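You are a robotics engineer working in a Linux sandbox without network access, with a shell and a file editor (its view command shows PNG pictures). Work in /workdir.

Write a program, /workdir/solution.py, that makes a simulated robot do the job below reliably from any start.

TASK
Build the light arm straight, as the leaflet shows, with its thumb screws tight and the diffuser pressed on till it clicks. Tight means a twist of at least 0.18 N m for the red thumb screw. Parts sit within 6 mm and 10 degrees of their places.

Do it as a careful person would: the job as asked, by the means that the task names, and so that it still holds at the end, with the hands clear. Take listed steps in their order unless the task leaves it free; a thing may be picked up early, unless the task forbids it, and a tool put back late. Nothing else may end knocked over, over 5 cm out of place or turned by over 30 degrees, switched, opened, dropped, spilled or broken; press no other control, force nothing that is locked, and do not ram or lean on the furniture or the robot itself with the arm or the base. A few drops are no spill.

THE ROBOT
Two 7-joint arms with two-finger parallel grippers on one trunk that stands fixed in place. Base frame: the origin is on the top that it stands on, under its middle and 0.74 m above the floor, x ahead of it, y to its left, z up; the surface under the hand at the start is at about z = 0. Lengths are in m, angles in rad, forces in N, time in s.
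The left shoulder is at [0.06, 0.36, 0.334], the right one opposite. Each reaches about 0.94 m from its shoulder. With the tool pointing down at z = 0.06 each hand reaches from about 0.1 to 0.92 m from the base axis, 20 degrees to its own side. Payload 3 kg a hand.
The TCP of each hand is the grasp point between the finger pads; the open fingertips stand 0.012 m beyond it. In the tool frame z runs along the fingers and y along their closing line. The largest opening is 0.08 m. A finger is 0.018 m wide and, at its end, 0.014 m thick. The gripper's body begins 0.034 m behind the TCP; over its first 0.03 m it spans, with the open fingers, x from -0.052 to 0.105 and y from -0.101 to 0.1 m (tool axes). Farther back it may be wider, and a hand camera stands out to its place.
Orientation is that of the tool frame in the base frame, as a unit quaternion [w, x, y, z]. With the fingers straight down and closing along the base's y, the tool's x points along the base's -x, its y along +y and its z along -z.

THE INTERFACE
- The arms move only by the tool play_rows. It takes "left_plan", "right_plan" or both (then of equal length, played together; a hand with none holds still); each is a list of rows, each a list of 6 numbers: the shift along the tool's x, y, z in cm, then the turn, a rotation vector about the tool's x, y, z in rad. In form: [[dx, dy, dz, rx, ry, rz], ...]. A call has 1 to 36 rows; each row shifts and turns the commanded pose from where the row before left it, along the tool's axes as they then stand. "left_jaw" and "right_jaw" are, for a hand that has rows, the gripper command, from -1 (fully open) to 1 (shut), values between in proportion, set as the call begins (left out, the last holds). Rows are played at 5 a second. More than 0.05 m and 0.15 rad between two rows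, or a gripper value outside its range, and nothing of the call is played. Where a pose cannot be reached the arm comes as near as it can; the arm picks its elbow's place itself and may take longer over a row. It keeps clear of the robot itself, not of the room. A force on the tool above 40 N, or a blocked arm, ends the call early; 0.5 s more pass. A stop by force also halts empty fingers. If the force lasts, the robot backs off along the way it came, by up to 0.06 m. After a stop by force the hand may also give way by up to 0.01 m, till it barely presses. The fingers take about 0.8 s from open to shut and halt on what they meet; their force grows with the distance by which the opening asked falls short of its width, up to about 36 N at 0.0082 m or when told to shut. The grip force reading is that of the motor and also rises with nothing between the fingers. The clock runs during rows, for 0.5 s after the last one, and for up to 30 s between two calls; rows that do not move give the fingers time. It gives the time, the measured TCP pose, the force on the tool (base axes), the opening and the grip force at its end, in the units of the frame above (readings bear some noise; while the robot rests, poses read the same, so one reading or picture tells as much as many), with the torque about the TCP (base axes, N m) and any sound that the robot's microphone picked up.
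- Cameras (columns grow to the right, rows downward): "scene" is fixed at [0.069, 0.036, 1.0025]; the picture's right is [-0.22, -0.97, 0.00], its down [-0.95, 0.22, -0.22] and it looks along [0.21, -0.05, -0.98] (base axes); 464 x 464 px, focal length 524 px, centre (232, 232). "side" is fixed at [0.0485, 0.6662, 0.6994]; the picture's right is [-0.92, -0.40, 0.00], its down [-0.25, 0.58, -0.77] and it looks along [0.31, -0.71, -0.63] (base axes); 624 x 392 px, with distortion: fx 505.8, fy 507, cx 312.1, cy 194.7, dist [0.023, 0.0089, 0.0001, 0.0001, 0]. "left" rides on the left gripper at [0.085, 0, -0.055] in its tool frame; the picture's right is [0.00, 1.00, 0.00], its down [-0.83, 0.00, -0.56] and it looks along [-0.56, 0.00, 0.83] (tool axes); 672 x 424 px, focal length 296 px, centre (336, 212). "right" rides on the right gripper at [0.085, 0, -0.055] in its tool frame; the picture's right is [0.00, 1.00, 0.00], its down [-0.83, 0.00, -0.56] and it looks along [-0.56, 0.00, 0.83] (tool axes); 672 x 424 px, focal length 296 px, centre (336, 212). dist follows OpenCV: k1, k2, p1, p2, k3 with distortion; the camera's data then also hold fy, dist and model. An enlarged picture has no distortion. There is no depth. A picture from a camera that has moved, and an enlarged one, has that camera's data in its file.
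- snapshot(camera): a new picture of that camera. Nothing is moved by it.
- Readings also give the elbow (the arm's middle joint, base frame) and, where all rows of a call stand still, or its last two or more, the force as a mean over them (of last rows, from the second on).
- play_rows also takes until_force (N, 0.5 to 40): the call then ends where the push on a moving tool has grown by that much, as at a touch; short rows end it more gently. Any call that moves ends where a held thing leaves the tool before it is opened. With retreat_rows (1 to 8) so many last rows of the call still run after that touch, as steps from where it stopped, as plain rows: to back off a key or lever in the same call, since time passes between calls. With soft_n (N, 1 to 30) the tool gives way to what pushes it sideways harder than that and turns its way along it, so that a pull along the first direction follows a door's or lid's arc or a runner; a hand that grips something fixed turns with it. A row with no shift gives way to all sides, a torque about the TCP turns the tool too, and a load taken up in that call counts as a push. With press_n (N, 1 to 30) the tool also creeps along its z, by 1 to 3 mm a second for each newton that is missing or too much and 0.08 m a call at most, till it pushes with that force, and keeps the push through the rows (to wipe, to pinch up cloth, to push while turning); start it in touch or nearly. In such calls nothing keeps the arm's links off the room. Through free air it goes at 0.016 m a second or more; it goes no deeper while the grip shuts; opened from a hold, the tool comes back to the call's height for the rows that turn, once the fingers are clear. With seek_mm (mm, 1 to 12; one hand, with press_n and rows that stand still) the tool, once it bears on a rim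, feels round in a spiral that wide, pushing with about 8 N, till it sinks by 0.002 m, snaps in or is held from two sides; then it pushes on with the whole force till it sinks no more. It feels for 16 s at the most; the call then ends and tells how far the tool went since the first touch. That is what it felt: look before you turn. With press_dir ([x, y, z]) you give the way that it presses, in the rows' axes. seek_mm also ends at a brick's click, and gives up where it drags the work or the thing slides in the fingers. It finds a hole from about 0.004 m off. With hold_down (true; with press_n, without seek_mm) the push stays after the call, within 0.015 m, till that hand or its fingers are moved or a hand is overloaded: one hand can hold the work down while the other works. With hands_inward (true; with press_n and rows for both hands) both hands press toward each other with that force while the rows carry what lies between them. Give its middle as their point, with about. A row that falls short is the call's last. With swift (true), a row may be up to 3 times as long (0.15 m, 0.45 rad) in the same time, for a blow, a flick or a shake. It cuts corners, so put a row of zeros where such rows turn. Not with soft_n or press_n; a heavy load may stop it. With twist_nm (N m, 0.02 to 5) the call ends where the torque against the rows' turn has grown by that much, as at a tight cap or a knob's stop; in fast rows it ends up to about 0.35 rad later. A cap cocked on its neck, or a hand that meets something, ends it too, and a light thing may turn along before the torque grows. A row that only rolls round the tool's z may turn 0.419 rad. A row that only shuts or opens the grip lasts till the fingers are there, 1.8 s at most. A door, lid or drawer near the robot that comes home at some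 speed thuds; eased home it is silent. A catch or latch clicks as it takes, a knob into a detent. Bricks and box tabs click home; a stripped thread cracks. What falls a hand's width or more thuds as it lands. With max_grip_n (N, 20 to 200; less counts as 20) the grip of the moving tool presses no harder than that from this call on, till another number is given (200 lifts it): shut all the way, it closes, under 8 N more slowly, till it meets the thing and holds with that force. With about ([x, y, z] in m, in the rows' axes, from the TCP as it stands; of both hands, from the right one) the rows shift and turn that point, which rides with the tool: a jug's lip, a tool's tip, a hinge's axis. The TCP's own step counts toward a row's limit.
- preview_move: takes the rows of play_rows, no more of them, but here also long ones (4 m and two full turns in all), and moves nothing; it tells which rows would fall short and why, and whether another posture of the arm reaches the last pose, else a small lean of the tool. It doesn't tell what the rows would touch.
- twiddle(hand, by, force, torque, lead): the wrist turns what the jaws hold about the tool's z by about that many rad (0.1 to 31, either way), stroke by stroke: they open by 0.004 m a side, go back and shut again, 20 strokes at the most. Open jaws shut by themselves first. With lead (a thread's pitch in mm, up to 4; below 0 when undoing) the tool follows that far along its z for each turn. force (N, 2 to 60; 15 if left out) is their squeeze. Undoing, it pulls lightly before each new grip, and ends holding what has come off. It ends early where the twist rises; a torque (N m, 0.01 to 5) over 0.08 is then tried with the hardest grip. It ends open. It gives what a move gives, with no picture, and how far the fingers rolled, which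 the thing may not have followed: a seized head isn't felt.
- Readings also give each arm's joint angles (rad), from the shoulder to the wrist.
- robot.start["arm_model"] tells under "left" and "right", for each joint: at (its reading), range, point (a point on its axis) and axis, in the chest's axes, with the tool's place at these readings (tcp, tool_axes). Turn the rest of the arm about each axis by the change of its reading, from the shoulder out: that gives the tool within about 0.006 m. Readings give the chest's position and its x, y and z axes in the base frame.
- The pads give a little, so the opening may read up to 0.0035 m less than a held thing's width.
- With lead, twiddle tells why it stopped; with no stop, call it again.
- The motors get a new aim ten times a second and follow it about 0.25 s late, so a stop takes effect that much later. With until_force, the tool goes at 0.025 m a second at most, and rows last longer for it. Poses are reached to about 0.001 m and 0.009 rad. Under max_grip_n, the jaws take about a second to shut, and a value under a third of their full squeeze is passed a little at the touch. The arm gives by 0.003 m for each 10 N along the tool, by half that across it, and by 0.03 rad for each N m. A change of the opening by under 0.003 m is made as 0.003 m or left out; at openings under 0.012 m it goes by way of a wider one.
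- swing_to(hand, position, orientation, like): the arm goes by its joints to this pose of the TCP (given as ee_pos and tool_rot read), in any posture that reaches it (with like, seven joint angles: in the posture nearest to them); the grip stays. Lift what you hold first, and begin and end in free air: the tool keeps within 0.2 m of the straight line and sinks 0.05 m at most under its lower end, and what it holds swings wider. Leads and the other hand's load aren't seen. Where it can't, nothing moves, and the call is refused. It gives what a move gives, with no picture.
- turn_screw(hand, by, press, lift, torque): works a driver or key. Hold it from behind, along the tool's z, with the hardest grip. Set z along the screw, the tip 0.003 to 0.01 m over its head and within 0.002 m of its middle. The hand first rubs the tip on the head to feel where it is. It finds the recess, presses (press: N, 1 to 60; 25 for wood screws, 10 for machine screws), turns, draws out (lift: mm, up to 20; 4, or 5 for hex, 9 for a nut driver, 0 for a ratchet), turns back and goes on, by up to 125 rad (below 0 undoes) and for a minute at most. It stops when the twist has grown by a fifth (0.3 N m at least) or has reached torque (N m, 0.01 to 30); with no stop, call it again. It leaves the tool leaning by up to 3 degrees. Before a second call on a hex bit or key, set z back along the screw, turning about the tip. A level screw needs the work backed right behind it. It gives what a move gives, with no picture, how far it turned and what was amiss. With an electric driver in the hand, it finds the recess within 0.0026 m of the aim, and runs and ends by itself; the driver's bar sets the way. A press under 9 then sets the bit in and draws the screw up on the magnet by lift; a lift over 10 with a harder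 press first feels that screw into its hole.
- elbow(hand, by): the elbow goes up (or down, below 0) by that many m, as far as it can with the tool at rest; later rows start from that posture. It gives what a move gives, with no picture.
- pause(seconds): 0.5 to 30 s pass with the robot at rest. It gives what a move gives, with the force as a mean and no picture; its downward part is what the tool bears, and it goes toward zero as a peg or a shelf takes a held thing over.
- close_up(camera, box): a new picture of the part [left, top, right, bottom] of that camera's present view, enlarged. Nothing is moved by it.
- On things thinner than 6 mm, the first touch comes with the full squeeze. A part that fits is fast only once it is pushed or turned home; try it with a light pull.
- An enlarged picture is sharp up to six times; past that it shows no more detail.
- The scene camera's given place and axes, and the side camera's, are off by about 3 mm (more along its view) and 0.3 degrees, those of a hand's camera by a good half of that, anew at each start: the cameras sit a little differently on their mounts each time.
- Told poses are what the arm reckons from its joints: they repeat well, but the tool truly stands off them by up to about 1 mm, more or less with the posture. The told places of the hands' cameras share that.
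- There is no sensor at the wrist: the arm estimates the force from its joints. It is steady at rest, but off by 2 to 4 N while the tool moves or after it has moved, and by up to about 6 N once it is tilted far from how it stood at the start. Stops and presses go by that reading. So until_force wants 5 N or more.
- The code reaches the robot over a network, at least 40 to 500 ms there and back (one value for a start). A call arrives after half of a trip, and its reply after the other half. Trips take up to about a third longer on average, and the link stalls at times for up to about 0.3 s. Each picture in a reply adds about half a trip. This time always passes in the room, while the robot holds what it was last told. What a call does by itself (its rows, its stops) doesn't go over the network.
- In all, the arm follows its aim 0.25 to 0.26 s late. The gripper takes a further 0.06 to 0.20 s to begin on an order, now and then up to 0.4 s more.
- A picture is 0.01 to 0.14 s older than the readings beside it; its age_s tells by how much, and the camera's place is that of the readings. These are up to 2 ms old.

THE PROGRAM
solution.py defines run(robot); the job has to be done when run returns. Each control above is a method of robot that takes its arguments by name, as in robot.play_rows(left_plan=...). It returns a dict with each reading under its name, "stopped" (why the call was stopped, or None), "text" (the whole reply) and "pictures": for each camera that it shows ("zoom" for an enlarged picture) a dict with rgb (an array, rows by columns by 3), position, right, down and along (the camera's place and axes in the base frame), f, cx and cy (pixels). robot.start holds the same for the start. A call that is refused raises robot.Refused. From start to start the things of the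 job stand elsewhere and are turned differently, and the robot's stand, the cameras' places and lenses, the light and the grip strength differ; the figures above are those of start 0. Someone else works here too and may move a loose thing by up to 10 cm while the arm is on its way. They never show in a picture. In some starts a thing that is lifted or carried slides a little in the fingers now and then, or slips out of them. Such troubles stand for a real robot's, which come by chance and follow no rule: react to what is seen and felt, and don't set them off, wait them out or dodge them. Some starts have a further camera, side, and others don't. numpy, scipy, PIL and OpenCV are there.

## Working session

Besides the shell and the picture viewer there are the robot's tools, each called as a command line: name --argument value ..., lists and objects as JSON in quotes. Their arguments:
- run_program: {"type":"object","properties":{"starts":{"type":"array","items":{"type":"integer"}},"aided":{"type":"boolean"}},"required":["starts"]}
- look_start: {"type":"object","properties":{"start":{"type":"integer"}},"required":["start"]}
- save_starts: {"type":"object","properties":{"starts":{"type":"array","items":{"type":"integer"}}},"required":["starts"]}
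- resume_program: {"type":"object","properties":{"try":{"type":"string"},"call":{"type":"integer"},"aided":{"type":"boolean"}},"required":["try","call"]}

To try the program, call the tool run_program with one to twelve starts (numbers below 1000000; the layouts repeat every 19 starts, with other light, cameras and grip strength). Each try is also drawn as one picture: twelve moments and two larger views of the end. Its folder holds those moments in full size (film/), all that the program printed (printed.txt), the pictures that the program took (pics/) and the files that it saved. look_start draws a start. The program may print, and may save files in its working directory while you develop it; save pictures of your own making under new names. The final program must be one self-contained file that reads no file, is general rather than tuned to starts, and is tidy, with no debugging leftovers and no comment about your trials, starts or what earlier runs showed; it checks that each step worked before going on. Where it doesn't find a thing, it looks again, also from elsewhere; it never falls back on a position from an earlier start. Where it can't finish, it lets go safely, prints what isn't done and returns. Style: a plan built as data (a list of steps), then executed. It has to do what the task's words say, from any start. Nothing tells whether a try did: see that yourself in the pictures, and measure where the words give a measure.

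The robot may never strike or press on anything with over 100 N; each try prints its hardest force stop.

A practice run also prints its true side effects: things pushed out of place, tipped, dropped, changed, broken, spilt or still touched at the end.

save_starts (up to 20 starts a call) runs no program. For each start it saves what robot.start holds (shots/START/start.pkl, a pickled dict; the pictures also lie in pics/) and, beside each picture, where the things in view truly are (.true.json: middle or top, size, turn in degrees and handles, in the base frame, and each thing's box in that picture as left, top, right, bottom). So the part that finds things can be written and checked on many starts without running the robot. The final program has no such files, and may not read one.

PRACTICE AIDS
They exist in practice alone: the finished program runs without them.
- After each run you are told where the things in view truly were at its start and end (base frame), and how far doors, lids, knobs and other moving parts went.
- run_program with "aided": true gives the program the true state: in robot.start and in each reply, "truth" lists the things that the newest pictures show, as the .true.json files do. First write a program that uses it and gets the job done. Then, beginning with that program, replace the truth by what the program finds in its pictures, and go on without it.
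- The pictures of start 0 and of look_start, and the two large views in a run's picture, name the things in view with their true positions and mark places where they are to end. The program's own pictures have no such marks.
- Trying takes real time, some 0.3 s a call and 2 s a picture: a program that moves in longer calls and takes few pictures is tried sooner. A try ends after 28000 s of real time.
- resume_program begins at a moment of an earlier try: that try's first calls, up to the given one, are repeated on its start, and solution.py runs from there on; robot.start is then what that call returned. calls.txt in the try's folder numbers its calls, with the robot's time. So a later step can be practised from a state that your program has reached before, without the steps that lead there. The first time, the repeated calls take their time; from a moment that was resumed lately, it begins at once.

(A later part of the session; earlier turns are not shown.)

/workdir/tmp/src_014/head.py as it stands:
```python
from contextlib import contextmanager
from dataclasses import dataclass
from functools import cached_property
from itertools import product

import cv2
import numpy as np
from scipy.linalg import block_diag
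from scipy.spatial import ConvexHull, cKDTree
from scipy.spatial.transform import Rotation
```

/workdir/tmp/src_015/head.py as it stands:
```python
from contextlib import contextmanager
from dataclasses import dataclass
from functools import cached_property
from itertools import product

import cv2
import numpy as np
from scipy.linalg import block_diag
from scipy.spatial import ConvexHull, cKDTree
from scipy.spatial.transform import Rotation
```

```bash
cd /workdir && cat src/head.py src/vision.py
```

```text
"""Builds the light arm: grip, long blue arm, short gold arm and lamp in a straight line, three thumb screws, diffuser.

Every thing is a model made of convex pieces. The scene camera finds the things by colour, and the hands' cameras
measure them by fitting the models' outlines to enlarged pictures. A planner chooses the hand, the grasp and, where
a part lies the wrong way up, a hand-over. PLAN, at the end, lists the steps; each one checks its own result and is
tried anew, from a fresh look, when it fails.
"""
from contextlib import contextmanager
from copy import copy
from dataclasses import dataclass, replace
from functools import cached_property
from itertools import product

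import cv2
import numpy as np
from scipy.linalg import block_diag
from scipy.spatial import ConvexHull, cKDTree
from scipy.spatial.transform import Rotation



# ---------------------------------------------------------------- seeing
def likeness(colour, rgb):
    """How much these white-balanced pixels look like the colour: above 0 where they do."""
    r, g, b = np.moveaxis(np.log(rgb + 0.07), -1, 0)
    if colour == "red":
        return np.minimum(r - g, r - b) - 0.5
    if colour == "gold":
        return np.minimum(g - b - 0.45, r - g + 0.1)
    if colour == "blue":
        return b - r - 0.65
    if colour == "grey":
        return 2 * (r - b + 0.13)
    return (r + g + b) / (3 if colour == "white" else -3)


def camera_pose(picture):
    return frame(picture["position"], picture["along"], picture["right"])


class View:
    """A picture, with the pose of its camera and the colour that grey has in it."""

    def __init__(self, picture, camera, grey):
        self.picture, self.grey, self.shape = picture, grey, picture["rgb"].shape[:2]
        self.camera, self.eye = camera, camera[:3, 3]
        self.f, self.centre = picture["f"], np.array([picture["cx"], picture["cy"]]) - 0.5

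    @cached_property
    def rgb(self):
        return cv2.GaussianBlur(self.picture["rgb"].astype(np.float32), (0, 0), 0.6) / np.float32(self.grey)

    def local(self, P):
        return (P - self.eye) @ self.camera[:3, :3]

    def project(self, P):
        d = self.local(P)
        return self.centre + self.f * d[..., :2] / np.maximum(d[..., 2:], 0.004)

    def pixel(self, P):
        """The size of a pixel at P."""
        return self.local(P)[..., 2] / self.f

    def shows(self, uv, border=0):
        return ((uv >= border) & (uv <= np.array(self.shape[::-1]) - 1 - border)).all(-1)

    def on_level(self, uv, z):
        """The points at height z that these pixels show."""
        d = (np.asarray(uv, float) - self.centre) / self.f
        ray = np.concatenate([d, np.ones_like(d[..., :1])], -1) @ self.camera[:3, :3].T
        return self.eye + ray * ((z - self.eye[2]) / np.minimum(ray[..., 2:], -1e-3))

    def sample(self, image, uv):
        return cv2.remap(image, uv.astype(np.float32), None, cv2.INTER_LINEAR, borderMode=cv2.BORDER_REPLICATE)

    def in_front(self, P):
        """What is left of a convex piece with these corners when it is cut off just before the lens."""
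        depth = self.local(P)[:, 2] - 0.015
        a, b = depth > 0, depth <= 0
        cuts = P[a, None] + (depth[a, None] / (depth[a, None] - depth[b]))[..., None] * (P[b] - P[a, None])
        return np.vstack([P[a], cuts.reshape(-1, 3)])

    def mask(self, solids, grow=0):
        mask = np.zeros(self.shape, np.uint8)
        for piece, T in solids:
            if len(P := self.in_front(apply(T, piece.corners))):
                fill(mask, self.project(P))
        return cv2.dilate(mask, np.ones((2 * grow + 1,) * 2, np.uint8)).astype(bool)


def fill(mask, uv, value=1):
    corners = cv2.convexHull(np.clip(uv, -2e5, 2e5).astype(np.float32))
    cv2.fillConvexPoly(mask, np.round(corners * 16).astype(np.int32), value, shift=4)


def outline(view, pieces, T, spacing):
    """Points along the outline that these pieces have in the view, and its outward normals there."""
    mask, points, normals = np.zeros(view.shape, np.uint8), [], []
    for piece in pieces:
        P = apply(T, piece.corners)
        uv = view.project(P)
        fill(mask, uv)
        ring = cv2.convexHull(uv.astype(np.float32), returnPoints=False)[:, 0]
        after = np.roll(ring, -1)
        edge = uv[after] - uv[ring]
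        length = np.linalg.norm(edge, axis=1) + 1e-9
        run = np.cumsum(length)
        steps = np.arange(spacing / 2, run[-1], spacing)
        i = np.searchsorted(run, steps)
        points.append(P[after[i]] + (P[ring[i]] - P[after[i]]) * ((run[i] - steps) / length[i])[:, None])
        normals.append(edge[i, ::-1] * [1, -1] / length[i, None])
    P, normal = np.vstack(points), np.vstack(normals)
    outside = view.project(P) + 1.8 * normal
    keep = view.shows(outside, 5)
    u, v = np.round(outside[keep]).astype(int).T
    keep[keep] = mask[v, u] == 0
    return P[keep], normal[keep]


def hidden(view, P, solids, margin):
    """Which of the points lie behind, or within a margin of being behind, one of the (piece, pose) pairs."""
    result = np.zeros(len(P), bool)
    for piece, T in solids:
        back = inv(T)
        result |= piece.hides(apply(back, view.eye), apply(back, P), margin)
    return result


def edge_offsets(view, colour, uv, normal, reach):
    """How far out along each normal the colour ends, in pixels, and how clear that edge is."""
    s = np.arange(-reach - 4, reach + 5)
    line = uv[:, None] + s[:, None] * normal[:, None]
    beside = normal[:, None, ::-1] * [1.2, -1.2]
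    rgb = sum(view.sample(view.rgb, line + k * beside) for k in (-1, 0, 1)) / 3
    like = likeness(colour, rgb)
    if colour == "white":
        step = np.log(rgb[:, 2:-6] + 0.07) - np.log(rgb[:, 6:-2] + 0.07)
        strength = np.minimum(np.maximum(step.max(-1), -0.6 * step.min(-1)), 0.25) / 0.25
    elif colour == "dark":
        strength = np.minimum(like[:, 2:-6] - like[:, 6:-2], 0.7) / 0.7 * (like[:, 2:-6] > 0.2)
    elif colour == "grey":
        like = np.clip(like, -0.3, 0.3)
        strength = (like[:, 2:-6] - like[:, 6:-2]) / 0.6
    else:
        behind = np.maximum(np.median(like[:, -4:], axis=1), likeness(colour, np.ones(3)))
        like = np.clip(like - behind[:, None], 0.05, 0.4)
        strength = (like[:, 2:-6] - like[:, 6:-2]) / 0.35
    best = np.argmax(strength * (1 - 0.5 * (s[4:-4] / (reach + 1)) ** 2), axis=1)
    rows, near = np.arange(len(uv))[:, None], best[:, None] + np.arange(1, 6)
    change = ((rgb[:, 2:] - rgb[:, :-2]) ** 2).sum(-1)[rows, near] ** 2 + 1e-12
    return (change * s[near + 1]).sum(1) / change.sum(1), strength[rows[:, 0], best]


def outline_errors(view, kind, T, hiders, reach):
    """The visible outline of a thing at T, and how far from it the picture has its edges."""
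    pixel = view.pixel(apply(T, kind.middle))
    spacing = max(2.0, kind.radius / pixel / 40)
    found, beneath = [], [(piece, T) for piece in kind.layers.get(None, ())]
    for colour, pieces in kind.layers.items():
        if colour is not None:
            P, normal = outline(view, pieces, T, spacing)
            seen = ~(hidden(view, P, hiders, 0.7 * MM + pixel) | hidden(view, P, beneath, -0.2 * MM))
            P, normal = P[seen], normal[seen]
            if len(P):
                found.append((P, normal, *edge_offsets(view, colour, view.project(P), normal, reach)))
            beneath += [(piece, T) for piece in pieces]
    return [np.concatenate(column) for column in zip(*found)]


def in_the_way(view, kind, T, solids):
    """Those of the (piece, pose) pairs that could hide some of a thing near T."""
    middle = apply(T, kind.middle)
    return [(piece, at) for piece, at in solids if piece.hides(
        apply(inv(at), view.eye), apply(inv(at), middle[None]), kind.radius + 8 * MM)[0]]


def exposed(view, kind, T, hiders):
    """A kind without those of its pieces that are all but hidden, such as a prong within a joint."""
    layers = {colour: [piece for piece in pieces if hidden(view, apply(T, piece.points), hiders, MM).mean() < 0.85]
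              for colour, pieces in kind.layers.items()}
    part = copy(kind)
    part.layers = {colour: pieces for colour, pieces in layers.items() if pieces}
    return part


def fit(view, kind, guess, hiders, reach, shift, tilt, axes=np.eye(3)):
    """The pose near the guess whose outline lies on the picture's edges, and the share of it that does.

    Shift and tilt tell how far from the guess it is expected along and about the axes.
    """
    hiders = in_the_way(view, kind, guess, hiders)
    T, blur, pixel = guess, 0.0, view.pixel(apply(guess, kind.middle))
    if pixel <= 0:
        return guess, 0.0
    shown, basis = exposed(view, kind, guess, hiders), block_diag(axes, axes, 1)
    trust = basis / np.array([*shift, *tilt, 0.4 * pixel]) ** 2 @ basis.T
    for share in (1, 1, 0.7, 0.5, 0.35, 0.25, 0.15, 0.1, 0, 0):
        pixels = max(3, int(share * reach / pixel))
        errors = outline_errors(view, shown, T, hiders, pixels)
        if not errors or len(errors[0]) < 20:
            return guess, 0.0
        P, normal, offset, strength = errors
        d, middle = view.local(P), apply(T, kind.middle)
        way = np.column_stack([normal, -(normal * d[:, :2]).sum(1) / d[:, 2]]) @ view.camera[:3, :3].T
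        J = np.column_stack([way, np.cross(P - middle, way), np.ones(len(P))])
        error = offset * view.pixel(P) - blur
        off = np.array([*(middle - apply(guess, kind.middle)), *rotvec(T[:3, :3] @ guess[:3, :3].T), blur])
        step, scale = np.zeros(7), pixels * pixel / 3
        for _ in range(3):
            weight = np.clip(strength, 0, 0.6) / (1 + ((error - J @ step) / scale) ** 2) ** 2
            weight *= 60 / len(P) / (0.5 * scale + 0.03 * MM) ** 2
            step = np.linalg.solve(J.T @ (weight[:, None] * J) + trust, J.T @ (weight * error) - trust @ off)
        T = pose(middle + step[:3], rot(step[3:6])) @ pose(-middle) @ T
        blur += step[6]
    agreement = (strength > 0.15) * np.exp(-((error - J @ step) / (0.15 * MM + 0.8 * pixel)) ** 2)
    lamp_prongs = (kind is LAMP) & (apply(inv(T), P)[:, 0] < -25 * MM)
    return T, np.average(agreement, weights=1 + 2 * lamp_prongs)


def best_fit(view, kind, guesses, *terms, jointed=False):
    """The best of the fits from several guesses. The round things are also tried with their lobes or free prongs turned."""
    spins = {SCREW: (0, 0.26, -0.26), LAMP: (0,) if jointed else (0, 0.17, -0.17, 0.36, -0.36)}.get(kind, (0,))
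    fits = [(*fit(view, kind, T @ turn(z=spin), *terms), spin) for T in guesses for spin in spins]
    return max(fits, key=lambda found: found[1] - 0.05 * (kind is LAMP and found[2] != 0))[:2]


def find_plate(view, size, xs, yaws):
    """The pose of a grey rectangle on the blue table whose middle has its x in this range."""
    cell, best = 2 * MM, (-np.inf, None)
    grid = np.stack(np.meshgrid(np.arange(-0.1, 0.9, cell), np.arange(-0.6, 0.6, cell), [0], indexing="ij"), -1)[:, :, 0]
    for yaw in yaws:
        P = apply(turn(z=yaw), grid)
        uv = view.project(P)
        top = view.sample(likeness("grey", view.rgb), uv)
        top = np.clip(top - np.median(top[100:300, 150:450]), -0.4, 0.4) * view.shows(uv)
        inner, edge, outer = (cv2.boxFilter(top, -1, tuple(int(side / cell) + grow for side in size[::-1]),
                                            normalize=False) for grow in (-10, 0, 10))
        contrast = np.where((P[..., 0] > xs[0]) & (P[..., 0] < xs[1]), 2 * edge - inner - outer, -np.inf)
        if contrast.max() > best[0]:
            best = contrast.max(), pose(P.reshape(-1, 3)[contrast.argmax()]) @ turn(z=yaw)
    return best[1]


def relative_light(view, known, on_board):
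    """The logarithm of each pixel's brightness over that of the ground around it."""
    light = np.log(view.rgb.mean(-1) + 0.07)
    for ground in (known & on_board, known & ~on_board):
        if ground.any():
            light[ground] -= np.median(light[ground])
    light[~known] = 0
    scale = min(1.0, 4 * MM ** -1 * view.pixel(view.on_level(view.centre, 0)) / 16)
    small = cv2.resize(light, None, fx=scale, fy=scale, interpolation=cv2.INTER_AREA)
    around = cv2.medianBlur(np.clip(small * 128 + 128, 0, 255).astype(np.uint8), 27)
    return light - cv2.resize(around / np.float32(128) - 1, light.shape[::-1])


def evidence(view, known, on_board):
    """For each colour, a picture that runs from -1 (surely not) over 0 (can't tell) to 1 (surely so)."""
    maps = {colour: likeness(colour, view.rgb) / 0.2 for colour in ("red", "gold", "blue")}
    plain = -np.max(list(maps.values()), axis=0)
    light = relative_light(view, known, on_board)
    maps["dark"] = np.minimum((-light - 0.45) / 0.2, plain)
    maps["white"] = np.minimum((light - 0.06) / 0.08, likeness("grey", view.rgb) / 0.2 + 0.5)
    return {colour: (np.clip(image, -1, 1) * known).astype(np.float32) for colour, image in maps.items()}


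def stencils(view, kind, T, origin, scale, size):
    """Where each colour of a thing at T shows, in a square patch of the view."""
    patch, beneath = np.zeros((size, size), np.uint8), []
    for number, (colour, pieces) in enumerate(kind.layers.items(), 1):
        for piece in pieces if colour else ():
            P = apply(T, piece.corners)
            if not hidden(view, P.mean(0)[None], beneath, -0.2 * MM)[0]:
                fill(patch, (view.project(P) - origin) * scale, number)
        beneath += [(piece, T) for piece in pieces]
    return {colour: np.float32(patch == number) for number, colour in enumerate(kind.layers, 1) if colour}


def match(view, maps, kind, T, slack):
    """Slides a thing at T on its level to where the evidence for it is greatest: that sum, its share, the pose."""
    middle = apply(T, kind.middle)
    scale = min(1.0, view.pixel(middle) / MM)
    half, extra = (int(length / view.pixel(middle) * scale) + 2 for length in (1.2 * kind.radius, slack))
    uv = view.project(middle)
    warp = np.column_stack([np.eye(2) * scale, half + extra - uv * scale])
    total = area = 0
    for colour, stencil in stencils(view, kind, T, uv - half / scale, scale, 2 * half + 1).items():
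        patch = cv2.warpAffine(maps[colour], warp, (2 * (half + extra) + 1,) * 2)
        total, area = total + cv2.matchTemplate(patch, stencil, cv2.TM_CCORR), area + stencil.sum()
    row, column = np.unravel_index(total.argmax(), total.shape)
    there = view.on_level(uv + (np.array([column, row]) - extra) / scale, middle[2])
    return total.max() * (view.pixel(middle) / scale) ** 2, total.max() / max(area, 1), moved(T, there - middle)


def spots(view, maps, kind, most):
    """Pixels round which there is much of a kind's colours, the likeliest first."""
    image = np.max([maps[colour] for colour in kind.layers if colour], axis=0).clip(0, 1)
    width = kind.radius / view.pixel(view.on_level(view.centre, 0))
    image = cv2.blur(image, (int(width) | 1,) * 2)
    found = []
    while len(found) < most and image.max() > 0.12:
        found.append(np.array(np.unravel_index(image.argmax(), image.shape)[::-1]))
        cv2.circle(image, found[-1].tolist(), int(1.2 * width), 0, -1)
    return found
```

```bash
cd /workdir && cat src/shapes.py
```

```text
# ---------------------------------------------------------------- shapes (given in mm)
MM = 0.001
COMPASS = unit(np.mgrid[-1:2, -1:2, -1:2].reshape(3, -1).T)


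class Solid:
    """A convex piece of something."""

    def __init__(self, corners):
        self.corners = np.asarray(corners, float)

    @cached_property
    def hull(self):
        return ConvexHull(self.corners)

    @cached_property
    def planes(self):
        return np.unique(self.hull.equations.round(6), axis=0)

    @cached_property
    def points(self):
        return skin([self], 5 * MM)

    def distance(self, P):
        return (P @ self.planes[:, :3].T + self.planes[:, 3]).max(-1)

    def hides(self, eye, P, margin=0.0):
        """Whether the piece, grown by the margin, lies between the eye and each of the points."""
        height = self.planes[:, :3] @ eye + self.planes[:, 3] - margin
        slope = (P - eye) @ self.planes[:, :3].T
        t = -height / np.where(np.abs(slope) < 1e-12, 1e-12, slope)
        enter = np.where(slope < 0, t, 0).max(1)
        return enter < np.minimum(np.where(slope >= 0, t, 1).min(1), 0.998)


def skin(solids, step):
    """Points about a step apart all over the surface of these pieces."""
    points = []
    for solid in solids:
        for triangle in solid.corners[solid.hull.simplices]:
            n = int(np.linalg.norm(triangle - triangle[[1, 2, 0]], axis=1).max() / step * 2) + 1
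            a, b = np.triu_indices(n + 1)
            points.append(np.column_stack([a, b - a, n - b]) / n @ triangle)
    points = np.vstack(points)
    points = points[np.argsort(-np.linalg.norm(points - points.mean(0), axis=1))]
    return points[np.unique(np.round(points / step), axis=0, return_index=True)[1]]


def lathe(profile, x=0.0, y=0.0, sides=32):
    """A round piece from (radius, height) pairs."""
    a = np.arange(sides) * 2 * np.pi / sides
    return Solid([[(x + r * np.cos(t)) * MM, (y + r * np.sin(t)) * MM, z * MM] for r, z in profile for t in a])


def disc(r, z0, z1, bevel, x=0.0, y=0.0, sides=32):
    return lathe([(r - bevel, z0), (r, z0 + bevel), (r, z1 - bevel), (r - bevel, z1)], x, y, sides)


def block(xs, ys, zs, radius=0.0):
    """A box with rounded edges."""
    ways = unit([[0, 0, 1], [0, 1, 0], [1, 0, 0], [0, 1, 1], [1, 0, 1], [1, 1, 0], [1, 1, 1]])
    corners = [np.array([sorted(xs)[i], sorted(ys)[j], sorted(zs)[k]])
               + (2 * np.array([i, j, k]) - 1) * radius * (way - 1)
               for i in (0, 1) for j in (0, 1) for k in (0, 1) for way in ways]
    return Solid(np.unique(corners, axis=0) * MM)


def prongs(x, toward, levels):
    """Round hinge prongs at x, whose necks run 9.5 mm toward the part's body."""
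    return [piece for z0, z1 in levels for piece in (
        disc(8, z0, z1, 0.8, x), block((x + 3 * toward, x + 9.5 * toward), (-6.6, 6.6), (z0, z1), 0.4))]


def knob_quarter(way):
    """Two opposite lobes of a thumb screw's knob."""
    return Solid([np.array([s * r * np.cos(a), s * r * np.sin(a), z]) * MM
                  for s in (1, -1) for a in way + np.linspace(-1, 1, 7) * np.pi / 8
                  for bevel, z in ((0.45, 0), (0, -0.45), (0, -10.9), (0.45, -11.35))
                  for r in [12.3 + 0.65 * np.cos(8 * a) - bevel]])


PLUG_LEVELS = ((7.4, 10.3), (14.1, 17.5))
FORK_LEVELS = ((0, 7.0), (10.7, 13.9))


class Kind:
    """A sort of thing: its pieces by colour, the axes that can point up when it lies, and its hinge holes."""

    def __init__(self, name, layers, ups=(UP,), plug=None, fork=None):
        self.name, self.layers, self.ups, self.plug, self.fork = name, layers, unit(ups), plug, fork
        self.solids = [piece for pieces in layers.values() for piece in pieces]
        self.corners = np.vstack([piece.corners for piece in self.solids])
        self.middle = (self.corners.min(0) + self.corners.max(0)) / 2
        self.radius = np.linalg.norm(self.corners - self.middle, axis=1).max()

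    @cached_property
    def points(self):
        return skin(self.solids, 2.5 * MM)

    @cached_property
    def extremes(self):
        return self.corners[np.unique((self.corners @ COMPASS.T).argmax(0))]

    def lying(self, up, yaw, place):
        """Its pose with that axis up and its middle over a place on the ground."""
        T = turn(z=yaw) @ inv(frame([0, 0, 0], up, [0, 1, 0] if abs(up[0]) > 0.5 else [1, 0, 0]))
        middle = apply(T, self.middle)
        return moved(T, place - np.array([middle[0], middle[1], (self.corners @ up).min()]))


@dataclass(eq=False)
class Thing:
    kind: Kind
    T: np.ndarray
    inspected: bool = False

    @property
    def middle(self):
        return apply(self.T, self.kind.middle)

    @property
    def points(self):
        return apply(self.T, self.kind.points)

    @property
    def solids(self):
        return [(piece, self.T) for piece in self.kind.solids]

    def distance(self, P):
        P = apply(inv(self.T), P)
        return np.min([piece.distance(P) for piece in self.kind.solids], axis=0)

    def hole(self, x):
        """The pose of the upper mouth of the joint at its plug or fork."""
        return self.T @ pose([x, 0, JOINT_HEIGHT])


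def arm_kind(name, colour, half):
    pieces = [block((9 - half, half - 9), (-7.7, 7.7), (0, 17.5), 1.0)]
    pieces += prongs(-half, 1, PLUG_LEVELS) + prongs(half, -1, FORK_LEVELS)
    return Kind(name, {colour: pieces}, (UP, (0, 1, 0), (0, -1, 0), -UP), -half * MM, half * MM)


# Arms: origin under the middle, x toward the fork with the nut. Lamp: under its middle, x away from its prongs.
# Grip: under its hinge hole, x along the finished light arm. Screw: on top of its knob, z up when it stands.
BLUE = arm_kind("long blue arm", "blue", 40)
GOLD = arm_kind("short gold arm", "gold", 26)
LAMP = Kind("video lamp", {
    "dark": [lathe([(21.8, 0), (23, 1.2), (23, 14)]), lathe([(20, 14), (20, 18.8), (18.8, 20)]),
             block((-28, -20), (-7.7, 7.7), (0, 14), 0.5), block((-31, -25.5), (-7.7, 7.7), (0, 17.5), 1.0)]
    + prongs(-40, 1, PLUG_LEVELS),
    "white": [lathe([(17.5, 19.9), (17.5, 20.1)])]}, (UP, -UP), plug=-40 * MM)
SCREW = Kind("red thumb screw", {
    "red": [knob_quarter(k * np.pi / 4) for k in range(4)] + [lathe([(4.3, -11.3), (5, -25), (5, -28)], sides=24)],
    None: [lathe([(2.5, -28), (2.5, -43), (1.3, -45)], sides=12)]}, ((1, 0, 0), (0.95, 0, 0.31), -UP, UP))
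DIFFUSER = Kind("white diffuser", {
    "white": [lathe([(24, 0), (24, 10.3), (22.6, 12.3), (21, 13.8), (14, 15.5), (0.1, 16.3)], sides=48)]}, (UP, -UP))
CRADLE = [piece for s in (1, -1) for piece in (
    block((-27, -8), (16.5 * s, 22.7 * s), (0, 7), 0.6), block((-8.5, -3.1), (6.7 * s, 22.7 * s), (0, 7), 0.6),
    block((-114, -96.6), (16.5 * s, 22.7 * s), (0, 7), 0.6), block((-120.5, -113.5), (6.7 * s, 22.7 * s), (0, 7), 0.6))]
GRIP = Kind("hand grip", {"dark": [block((-113, -9), (-16, 16), (0, 21.4), 4.0)] + prongs(0, -1, FORK_LEVELS) + CRADLE},
            fork=0.0)
HOLDER = Kind("screw holder", {"white": [block((81.5, 205.5), (50, 86), (0, 22))]})
BOARD = Kind("board", {"grey": [block((-206.5, 333.5), (-140, 100), (-8, 0))]})
BOARD_TOP = 8 * MM
# The leaflet: origin at the middle of its lower edge, x away from the robot.
LEAFLET = Kind("leaflet", {"grey": [Solid([[x * MM, y * MM, z * MM] for y in (-210, 210)
                                           for x, z in ((0, 2), (3, 0), (139, 265), (142, 263))])]})
KNOB, SCREW_LENGTH, JOINT_HEIGHT = 12 * MM, 45 * MM, 17.5 * MM

HAND_BODY = [Solid([[x * MM, y * s * MM, z * MM] for s in (1, -1) for x, y, z in (
                (-15, 100, -34), (15, 100, -34), (-20, 103, -42), (20, 103, -42), (-22, 102, -108), (22, 102, -108))]),
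             block((-52, -20), (-20, 20), (-86, -45)), lathe([(46, -94), (46, -160)], sides=12),
             Solid(block((-14, 14), (-15, 15), (-28, 1)).corners @ rot([0, -0.597, 0]).T + [0.085, 0, -0.055]),
             block((20, 85), (-7, 7), (-104, -66))]


def finger(s):
    """Pad and shank of one finger, with the pad's face at y = 0."""
    pad = [(x * t, y, z) for t in (1, -1) for y in (0, 14.2) for x, z in ((8.8, -6.6), (8.8, 8.5), (6, 12))]
    shank = [(x * t, y, z) for t in (1, -1) for x, y, z in (
        (8.8, 7, -6), (8.8, 16, -6), (10.5, 26, -22), (10.5, 26, -34), (10.5, 10, -34), (10.5, 10, -22))]
    return [Solid(np.array(corners) * [MM, s * MM, MM]) for corners in (pad, shank)]


FINGERS = {s: finger(s) for s in (1, -1)}
FINGER_POINTS = {s: skin(FINGERS[s], 3 * MM) for s in (1, -1)}
BODY_POINTS = skin(HAND_BODY, 8 * MM)


def pads(opening):
    """The hand's two dark pads, behind what hides them and their uneven inner faces."""
    covers, dark = [], []
    for s in (1, -1):
        y = opening / MM / 2
        covers += [block((-11, 11), (s * (y - 2), s * (y + 2)), (-8, 13)), block((-10, 10), (s * (y + 7.5), s * (y + 16)), (-14, -6))]
        dark.append(Solid([[x * MM, s * (y + side) * MM, z * MM] for side in (0, 9.5)
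                           for x, z in ((8.8, -5.45), (8.8, 9.67), (6, 11.7), (-8.8, 9.5), (-8.8, -5.45))]))
    return Kind("pads", {None: covers, "dark": dark})


def hand_solids(T, opening):
    """The hand as (piece, pose) pairs, fingers first."""
    return ([(piece, T @ pose([0, s * opening / 2, 0])) for s in (1, -1) for piece in FINGERS[s]]
            + [(piece, T) for piece in HAND_BODY])


def hand_points(T, opening):
    return apply(T, np.vstack([FINGER_POINTS[s] + [0, s * opening / 2, 0] for s in (1, -1)] + [BODY_POINTS]))


def hand_distance(T, opening, P):
    """How near the hand at T comes to these points (0.03 m at most)."""
    P = apply(inv(T), P)
    P = P[(np.abs(P - [0.025, 0, -0.07]) < [0.11, 0.135, 0.115]).all(1)]
    if not len(P):
        return 0.03
    return min(0.03, *(piece.distance(P - at[:3, 3]).min() for piece, at in hand_solids(np.eye(4), opening)))


# Balls that cover the arm: link (8 is the tool), radius, first and last centre, number.
BALL_ROWS = (
    (0, 78, (-75, 0, 50), (0, 0, 60), 2), (0, 62, (0, 0, 130), (0, 0, 130), 1),
    (1, 60, (0, 0, -150), (0, -45, -70), 2), (1, 58, (0, -72, 0), (0, 0, 0), 2),
    (2, 58, (0, 0, 72), (0, 0, 72), 1), (2, 60, (0, -70, 45), (0, -190, 0), 3),
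    (3, 60, (0, 0, -80), (82, 55, 0), 3), (4, 58, (0, 0, 55), (-82, 85, 0), 3),
    (5, 60, (0, 0, -225), (0, 35, -180), 2), (5, 42, (0, 70, -135), (0, 85, -50), 3),
    (5, 52, (0, 76, 0), (0, 76, 0), 1), (6, 54, (0, 0, 5), (44, 0, 0), 2),
    (6, 50, (88, 45, 0), (88, -25, 0), 3), (7, 50, (0, 0, 80), (0, 0, 80), 1),
    (7, 30, (42, 42, 83), (58, 58, 85), 2),
    (8, 30, (0, -80, -58), (0, 80, -58), 5), (8, 30, (0, -80, -88), (0, 80, -88), 5),
    (8, 28, (-35, 0, -65), (-35, 0, -65), 1), (8, 24, (92, 0, -66), (55, 0, -85), 2),
    (8, 22, (0, -45, -22), (0, 45, -22), 4), (8, 16, (0, -42, 0), (0, 42, 0), 5))
BALL_LINK = np.array([row[0] for row in BALL_ROWS for _ in range(row[4])])
BALL_RADIUS = np.array([row[1] for row in BALL_ROWS for _ in range(row[4])]) * MM
BALL_CENTRE = np.vstack([np.linspace(*row[2:]) for row in BALL_ROWS]) * MM


def balls(frames):
    own = frames[:, BALL_LINK]
    return np.einsum("nbij,bj->nbi", own[..., :3, :3], BALL_CENTRE) + own[..., :3, 3]


def box_distance(P, low, high):
    out = np.maximum(np.asarray(low) - P, P - high)
    return np.linalg.norm(np.maximum(out, 0), axis=-1) + np.minimum(out.max(-1), 0)


BALLS = {radius: Solid(radius * 1.1 * COMPASS) for radius in BALL_RADIUS}


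def link_solids(hand, q):
    """The arm without its hand as (piece, pose) pairs."""
    return [(BALLS[radius], pose(centre)) for link, radius, centre
            in zip(BALL_LINK, BALL_RADIUS, balls(link_frames(hand, q))[0]) if link < 8]
```

```bash
cd /workdir && cat src/arms.py
```

```text
# ---------------------------------------------------------------- moving
OTHER = {"left": "right", "right": "left"}
PARKED = {"left": tool_down([0.54, 0.39, 0.35], 0), "right": tool_down([0.54, -0.38, 0.35], 0)}
HOVER = 0.115
CLUTTER_TOP = 0.06
LEAFLET_TOP = 0.27
EASY_LOW = np.array([-2.7, -1.6, -1.35, 0.25, -2.3, -0.15, -3.5])
EASY_HIGH = np.array([2.7, 1.6, 1.35, 2.92, 2.3, 3.0, 1.93])


class Trouble(Exception):
    """Something did not go as planned."""


class Undone(Trouble):
    """What the step before had put in place is no longer so."""


def way_up(tool):
    """The steepest way that runs along the pads' faces."""
    return unit(UP - tool[:3, 1] * tool[2, 1])


def above(tool):
    return moved(tool, way_up(tool) * max(HOVER - tool[2, 3], 0) / way_up(tool)[2])


def easy(Q, roll):
    """The postures that are clear of the joints' ends, with the elbow up, the wrist not flipped and room to roll."""
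    slack = roll * np.eye(7)[6]
    return Q[((Q > EASY_LOW + slack) & (Q < EASY_HIGH - slack)).all(1) & (Q[:, 5] > np.abs(Q[:, 4]) - 1.3)]


def discomfort(Q):
    """What speaks against each posture: joints near their ends, the elbow and wrist far off the arm's plane."""
    slack = np.minimum(Q - JOINT_LOW, JOINT_HIGH - Q)
    return (0.08 / slack).sum(-1) + Q ** 2 @ [0.2, 0, 0.6, 0, 0.25, 0, 0] + 4 * np.maximum(0.25 - Q[..., 5], 0)


class Arms:
    """Moves the arms clear of the room and of each other, and keeps track of them and of what they hold."""

    def __init__(self, robot, world):
        self.robot, self.world = robot, world
        self.reading, self.heard = dict(robot.start), ""
        self.aim = {hand: self.tool(hand) for hand in HANDS}
        self.held, self.hold, self.gauge = dict.fromkeys(HANDS), dict.fromkeys(HANDS), dict.fromkeys(HANDS)
        self.parked = {hand: min(postures(hand, PARKED[hand]), key=discomfort) for hand in HANDS}
        self.dice, self.failures = np.random.default_rng(0), 0
        self.start_afresh()

    def start_afresh(self):
        """Forgets the postures that were refused and the poses that were not reached."""
        self.refused, self.unreached = {hand: [] for hand in HANDS}, {hand: [] for hand in HANDS}

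    def whim(self):
        """A random cost, so that a step that has failed is tried in another way."""
        return 0.5 * min(self.failures, 6) * self.dice.random()

    def tool(self, hand):
        w, x, y, z = self.reading[hand + "_tool_rot"]
        return pose(self.reading[hand + "_ee_pos"], Rotation.from_quat([x, y, z, w]).as_matrix())

    def joints(self, hand):
        return np.array(self.reading[hand + "_joint angles"])

    def opening(self, hand):
        return self.reading[hand + "_gripper_width"]

    def solids(self, camera):
        """What this camera can see of the arms, as (piece, pose) pairs: of its own hand, only the fingers."""
        return [pair for hand in HANDS for pair in link_solids(hand, self.joints(hand))
                + hand_solids(self.tool(hand), self.opening(hand))[:4 if hand == camera else None]]

    def call(self, control, **arguments):
        reply = getattr(self.robot, control)(**arguments)
        self.reading.update(reply)
        self.heard = " ".join(line for line in reply["text"].splitlines() if line.startswith("heard"))
        for hand in HANDS:
            if thing := self.held[hand]:
                thing.T = self.tool(hand) @ self.hold[hand]
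                if self.opening(hand) < MM:
                    self.take(hand, None)
                    self.aim = {side: self.tool(side) for side in HANDS}
                    self.world.forget(thing)
                    self.jaws(hand, 0.02)
                    raise Trouble(f"the {thing.kind.name} slipped out of the {hand} hand")
        return reply

    def take(self, hand, thing):
        """Notes that the hand holds this thing where it now is, or nothing."""
        self.held[hand], self.gauge[hand] = thing, self.opening(hand)
        self.hold[hand] = inv(self.tool(hand)) @ thing.T if thing else None

    def note_hold(self, thing):
        for hand in HANDS:
            if self.held[hand] is thing:
                self.take(hand, thing)

    def clearance(self, hand, Q, other, with_hand=True):
        """For each posture, the least distance to the room, to the arm itself and to the other arm."""
        frames = link_frames(hand, Q)
        centres = balls(frames)
        chosen = (BALL_LINK >= 3) & (with_hand | (BALL_LINK < 8))
        C, R = centres[:, chosen], BALL_RADIUS[chosen]
        if with_hand and self.held[hand]:
            load = apply(self.hold[hand], self.held[hand].kind.extremes)
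            load = np.einsum("nij,bj->nbi", frames[:, 8, :3, :3], load) + frames[:, None, 8, :3, 3]
            C, R = np.concatenate([C, load], 1), np.concatenate([R, np.zeros(load.shape[1])])
        gaps = [box_distance(C, (-0.25, -0.08, 0), (0.03, 0.08, 1.4)), box_distance(C, (0, -0.035, 0), (0.08, 0.035, 0.104)),
                box_distance(C, (-1, 0.66, 0), (2, 2, 1.0))]
        if self.world.leaflet:
            far, right = self.world.room
            gaps += [C[..., 2] - CLUTTER_TOP + 0.012, self.world.leaflet.distance(C), far - C[..., 0], C[..., 1] - right,
                     box_distance(C, (far - 0.25, -2, 0.73), (2, 2, 2))]
        else:
            gaps += [box_distance(C, (0.42, -1, 0), (2, 1, LEAFLET_TOP)), C[..., 2] - CLUTTER_TOP, C[..., 1] + 0.54,
                     box_distance(C, (0.44, -2, 0.73), (2, 2, 2))]
        least = (np.min(gaps, axis=0) - R).min(1)
        theirs = balls(link_frames(OTHER[hand], other))[0]
        apart = np.linalg.norm(C[:, :, None] - theirs, axis=-1) - R[:, None] - BALL_RADIUS
        outer, inner = BALL_LINK >= 6, BALL_LINK <= 2
        own = (np.linalg.norm(centres[:, outer, None] - centres[:, None, inner], axis=-1)
               - BALL_RADIUS[outer, None] - BALL_RADIUS[inner] - 0.02)
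        across = (np.linalg.norm(centres[:, BALL_LINK == 8, None] - theirs[inner], axis=-1)
                  - BALL_RADIUS[BALL_LINK == 8, None] - BALL_RADIUS[inner] - 0.01)
        return np.min([least, apart.min((1, 2)), own.min((1, 2)), across.min((1, 2))], axis=0)

    def postures(self, hand, poses, other=None, alone=False, roll=0.0):
        """Good postures for a hover pose and for close poses that the tool goes on to, and their cost; or None.

        The other arm is taken to stand as given, else to be parked (alone), else to stay where it is.
        """
        if other is None:
            other = self.parked[OTHER[hand]] if alone else self.joints(OTHER[hand])
        if alone and any(within(gap(poses[-1], T), 0.015, 0.2) for T in self.unreached[hand][-5:]):
            return None
        options = [easy(postures(hand, T), roll) for T in poses]
        if not all(len(Q) for Q in options):
            return None
        chains = [options[-1]]
        for Q in options[-2::-1]:
            chains.insert(0, Q[cKDTree(Q).query(chains[0])[1]])
        chains = np.stack(chains, 1)
        cost = discomfort(chains).mean(1)
        good = np.abs(np.diff(chains, axis=1)).max((1, 2), initial=0) < 0.9
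        for q in self.refused[hand]:
            good &= np.abs(chains - q).max(2).min(1) > 0.2
        order = cost + 0.1 * np.linalg.norm(chains[:, 0] - self.joints(hand), axis=1)
        for _ in range(12):
            if not good.any():
                break
            best = np.where(good, order, np.inf).argmin()
            chain = chains[best]
            if (self.clearance(hand, chain[:1], other)[0] > 0.006
                    and self.clearance(hand, chain, other, with_hand=False).min() > 0.012):
                return chain, cost[best]
            good &= np.abs(chains[:, -1] - chain[-1]).max(1) > 0.25
        return None

    def passable(self, hand, a, b, ends):
        """Whether a swing from posture a to b stays clear. Near the ends of the whole way it may come as close as they do."""
        Q = np.linspace(a, b, int(np.abs(b - a).max() / 0.04) + 3)
        P = link_frames(hand, Q)[:, 8, :3, 3]
        along = unit(P[-1] - P[0])
        astray = np.linalg.norm(P - P[0] - np.clip((P - P[0]) @ along, 0, np.linalg.norm(P[-1] - P[0]))[:, None] * along, axis=1)
        if astray.max() > 0.15 or P[:, 2].min() < min(P[0, 2], P[-1, 2]) - 0.035:
            return False
        needed = np.min([np.minimum(0.025, room - 0.003 + 0.04 * np.linalg.norm(Q - q, axis=1)) for q, room in ends], axis=0)
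        other = self.joints(OTHER[hand])
        return all((self.clearance(hand, Q[k::4], other) > needed[k::4]).all() for k in (2, 0, 1, 3)[:len(Q)] if k < len(Q))

    def path(self, hand, goal, detour):
        """Postures through which the arm can swing to the goal, about a detour off the direct way; or None."""
        start = self.joints(hand)
        ends = [(q, self.clearance(hand, q[None], self.joints(OTHER[hand]))[0]) for q in (start, goal)]
        if not detour and self.passable(hand, start, goal, ends):
            return [goal]
        branches = [[[start]], [[goal]]]
        for attempt in range(400):
            via = start + (goal - start) * self.dice.uniform(0.2, 0.8)
            via = np.clip(via + self.dice.normal(0, 0.06 + detour + 0.003 * attempt, 7), EASY_LOW, EASY_HIGH)
            via[5] = max(via[5], 0.2, abs(via[4]) - 1.2)
            if self.clearance(hand, via[None], self.joints(OTHER[hand]))[0] < 0.025:
                continue
            links = []
            for ways in branches:
                nearest = sorted(ways, key=lambda way: np.linalg.norm(way[-1] - via) + len(way))[:3]
                links.append(next((way for way in nearest if self.passable(hand, way[-1], via, ends)), None))
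                if links[-1]:
                    ways.append(links[-1] + [via])
            if all(links):
                return links[0][1:] + [via] + links[1][::-1]
        return None

    def swing_once(self, hand, q, T, halvings=3):
        """Has the robot swing the arm to posture q, which has the tool at T. False if it refuses even in short stretches."""
        x, y, z, w = Rotation.from_matrix(T[:3, :3]).as_quat().tolist()
        try:
            reply = self.call("swing_to", hand=hand, position=T[:3, 3].tolist(), orientation=[w, x, y, z], like=q.tolist())
        except self.robot.Refused:
            half = (self.joints(hand) + q) / 2
            return (halvings > 0 and self.swing_once(hand, half, tool_at(hand, half), halvings - 1)
                    and self.swing_once(hand, q, T, halvings - 1))
        self.aim[hand] = self.tool(hand) if reply["stopped"] else T
        if reply["stopped"]:
            raise Trouble(f"the {hand} arm was stopped: {reply['stopped']}")
        return True

    def swing(self, hand, q, T):
        """Takes the arm through free air to posture q, which has the tool at T. False if there is no way."""
        for detour in (0, 0.05, 0.25):
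            way = self.path(hand, q, detour)
            if way is None:
                return False
            if all(self.swing_once(hand, via, tool_at(hand, via)) for via in way[:-1]) and self.swing_once(hand, q, T):
                return True
        return False

    def go(self, hand, poses, roll=0.0):
        """Takes the tool to the first pose, in a posture from which it can go on to the others. False if it can't."""
        self.lift(hand)
        for _ in range(3):
            found = self.postures(hand, poses, roll=roll)
            if found is None:
                break
            first = found[0][0], poses[0]
            if self.swing(hand, *first) or self.swing(hand, self.parked[hand], PARKED[hand]) and self.swing(hand, *first):
                rows = rows_through(poses, 0.03)
                if not rows or "every row is in reach" in self.robot.preview_move(**{hand + "_plan": rows})["text"]:
                    return True
            self.refused[hand].append(found[0][-1])
        self.unreached[hand].append(poses[-1])
        return False

    def line(self, hand, T, step=0.025, via=(), **options):
        """Moves the tool straight to T. True if something stopped it on the way."""
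        reply = self.call("play_rows", **{hand + "_plan": rows_through([self.aim[hand], *via, T], step)}, **options)
        short = bool(reply["stopped"]) or gap(self.tool(hand), T)[0] > 0.008
        self.aim[hand] = self.tool(hand) if short else T
        return short

    def lift(self, hand):
        if self.aim[hand][2, 3] < HOVER - 0.008:
            self.line(hand, above(self.aim[hand]), step=0.012)

    def shift(self, hand, by, step=0.025, **options):
        return self.line(hand, moved(self.aim[hand], by), step, **options)

    def settle(self, hand, T, away=None, slack=0.45 * MM):
        """Comes to T anew till the tool reads T. The arm passes over small steps, so each try starts a little way off."""
        aim, away = T, -T[:3, 2] if away is None else away
        for _ in range(4):
            if within(gap(self.tool(hand), T), slack, 20 * slack):
                return
            if self.line(hand, aim, via=[moved(aim, 2.5 * MM * away)]):
                raise Trouble(f"the {hand} hand met something")
            aim = moved(aim, (T - self.tool(hand))[:3, 3] / 2)

    def jaws(self, hand, opening, **options):
        command = float(np.clip(1 - opening / 0.04, -1, 1))
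        return self.call("play_rows", **{hand + "_plan": [[0.0] * 6], hand + "_jaw": command}, **options)

    def park(self, hand):
        if gap(self.tool(hand), PARKED[hand])[0] > 0.01 and not self.go(hand, [PARKED[hand]]):
            raise Trouble(f"the {hand} arm finds no way to its parking place")

    def use(self, hand):
        self.park(OTHER[hand])


def rows_between(A, B, step):
    distance, angle = gap(A, B)
    count = int(np.clip(np.ceil(max(distance / step, angle / 0.1)), 1, 36))
    swivel = rotvec(A[:3, :3].T @ B[:3, :3]) / count
    stride = A[:3, :3].T @ (B[:3, 3] - A[:3, 3]) / count
    return [[*(100 * rot(-k * swivel) @ stride).tolist(), *swivel.tolist()] for k in range(count)]


def rows_through(poses, step):
    return [row for a, b in zip(poses, poses[1:]) for row in rows_between(a, b, step)]
```

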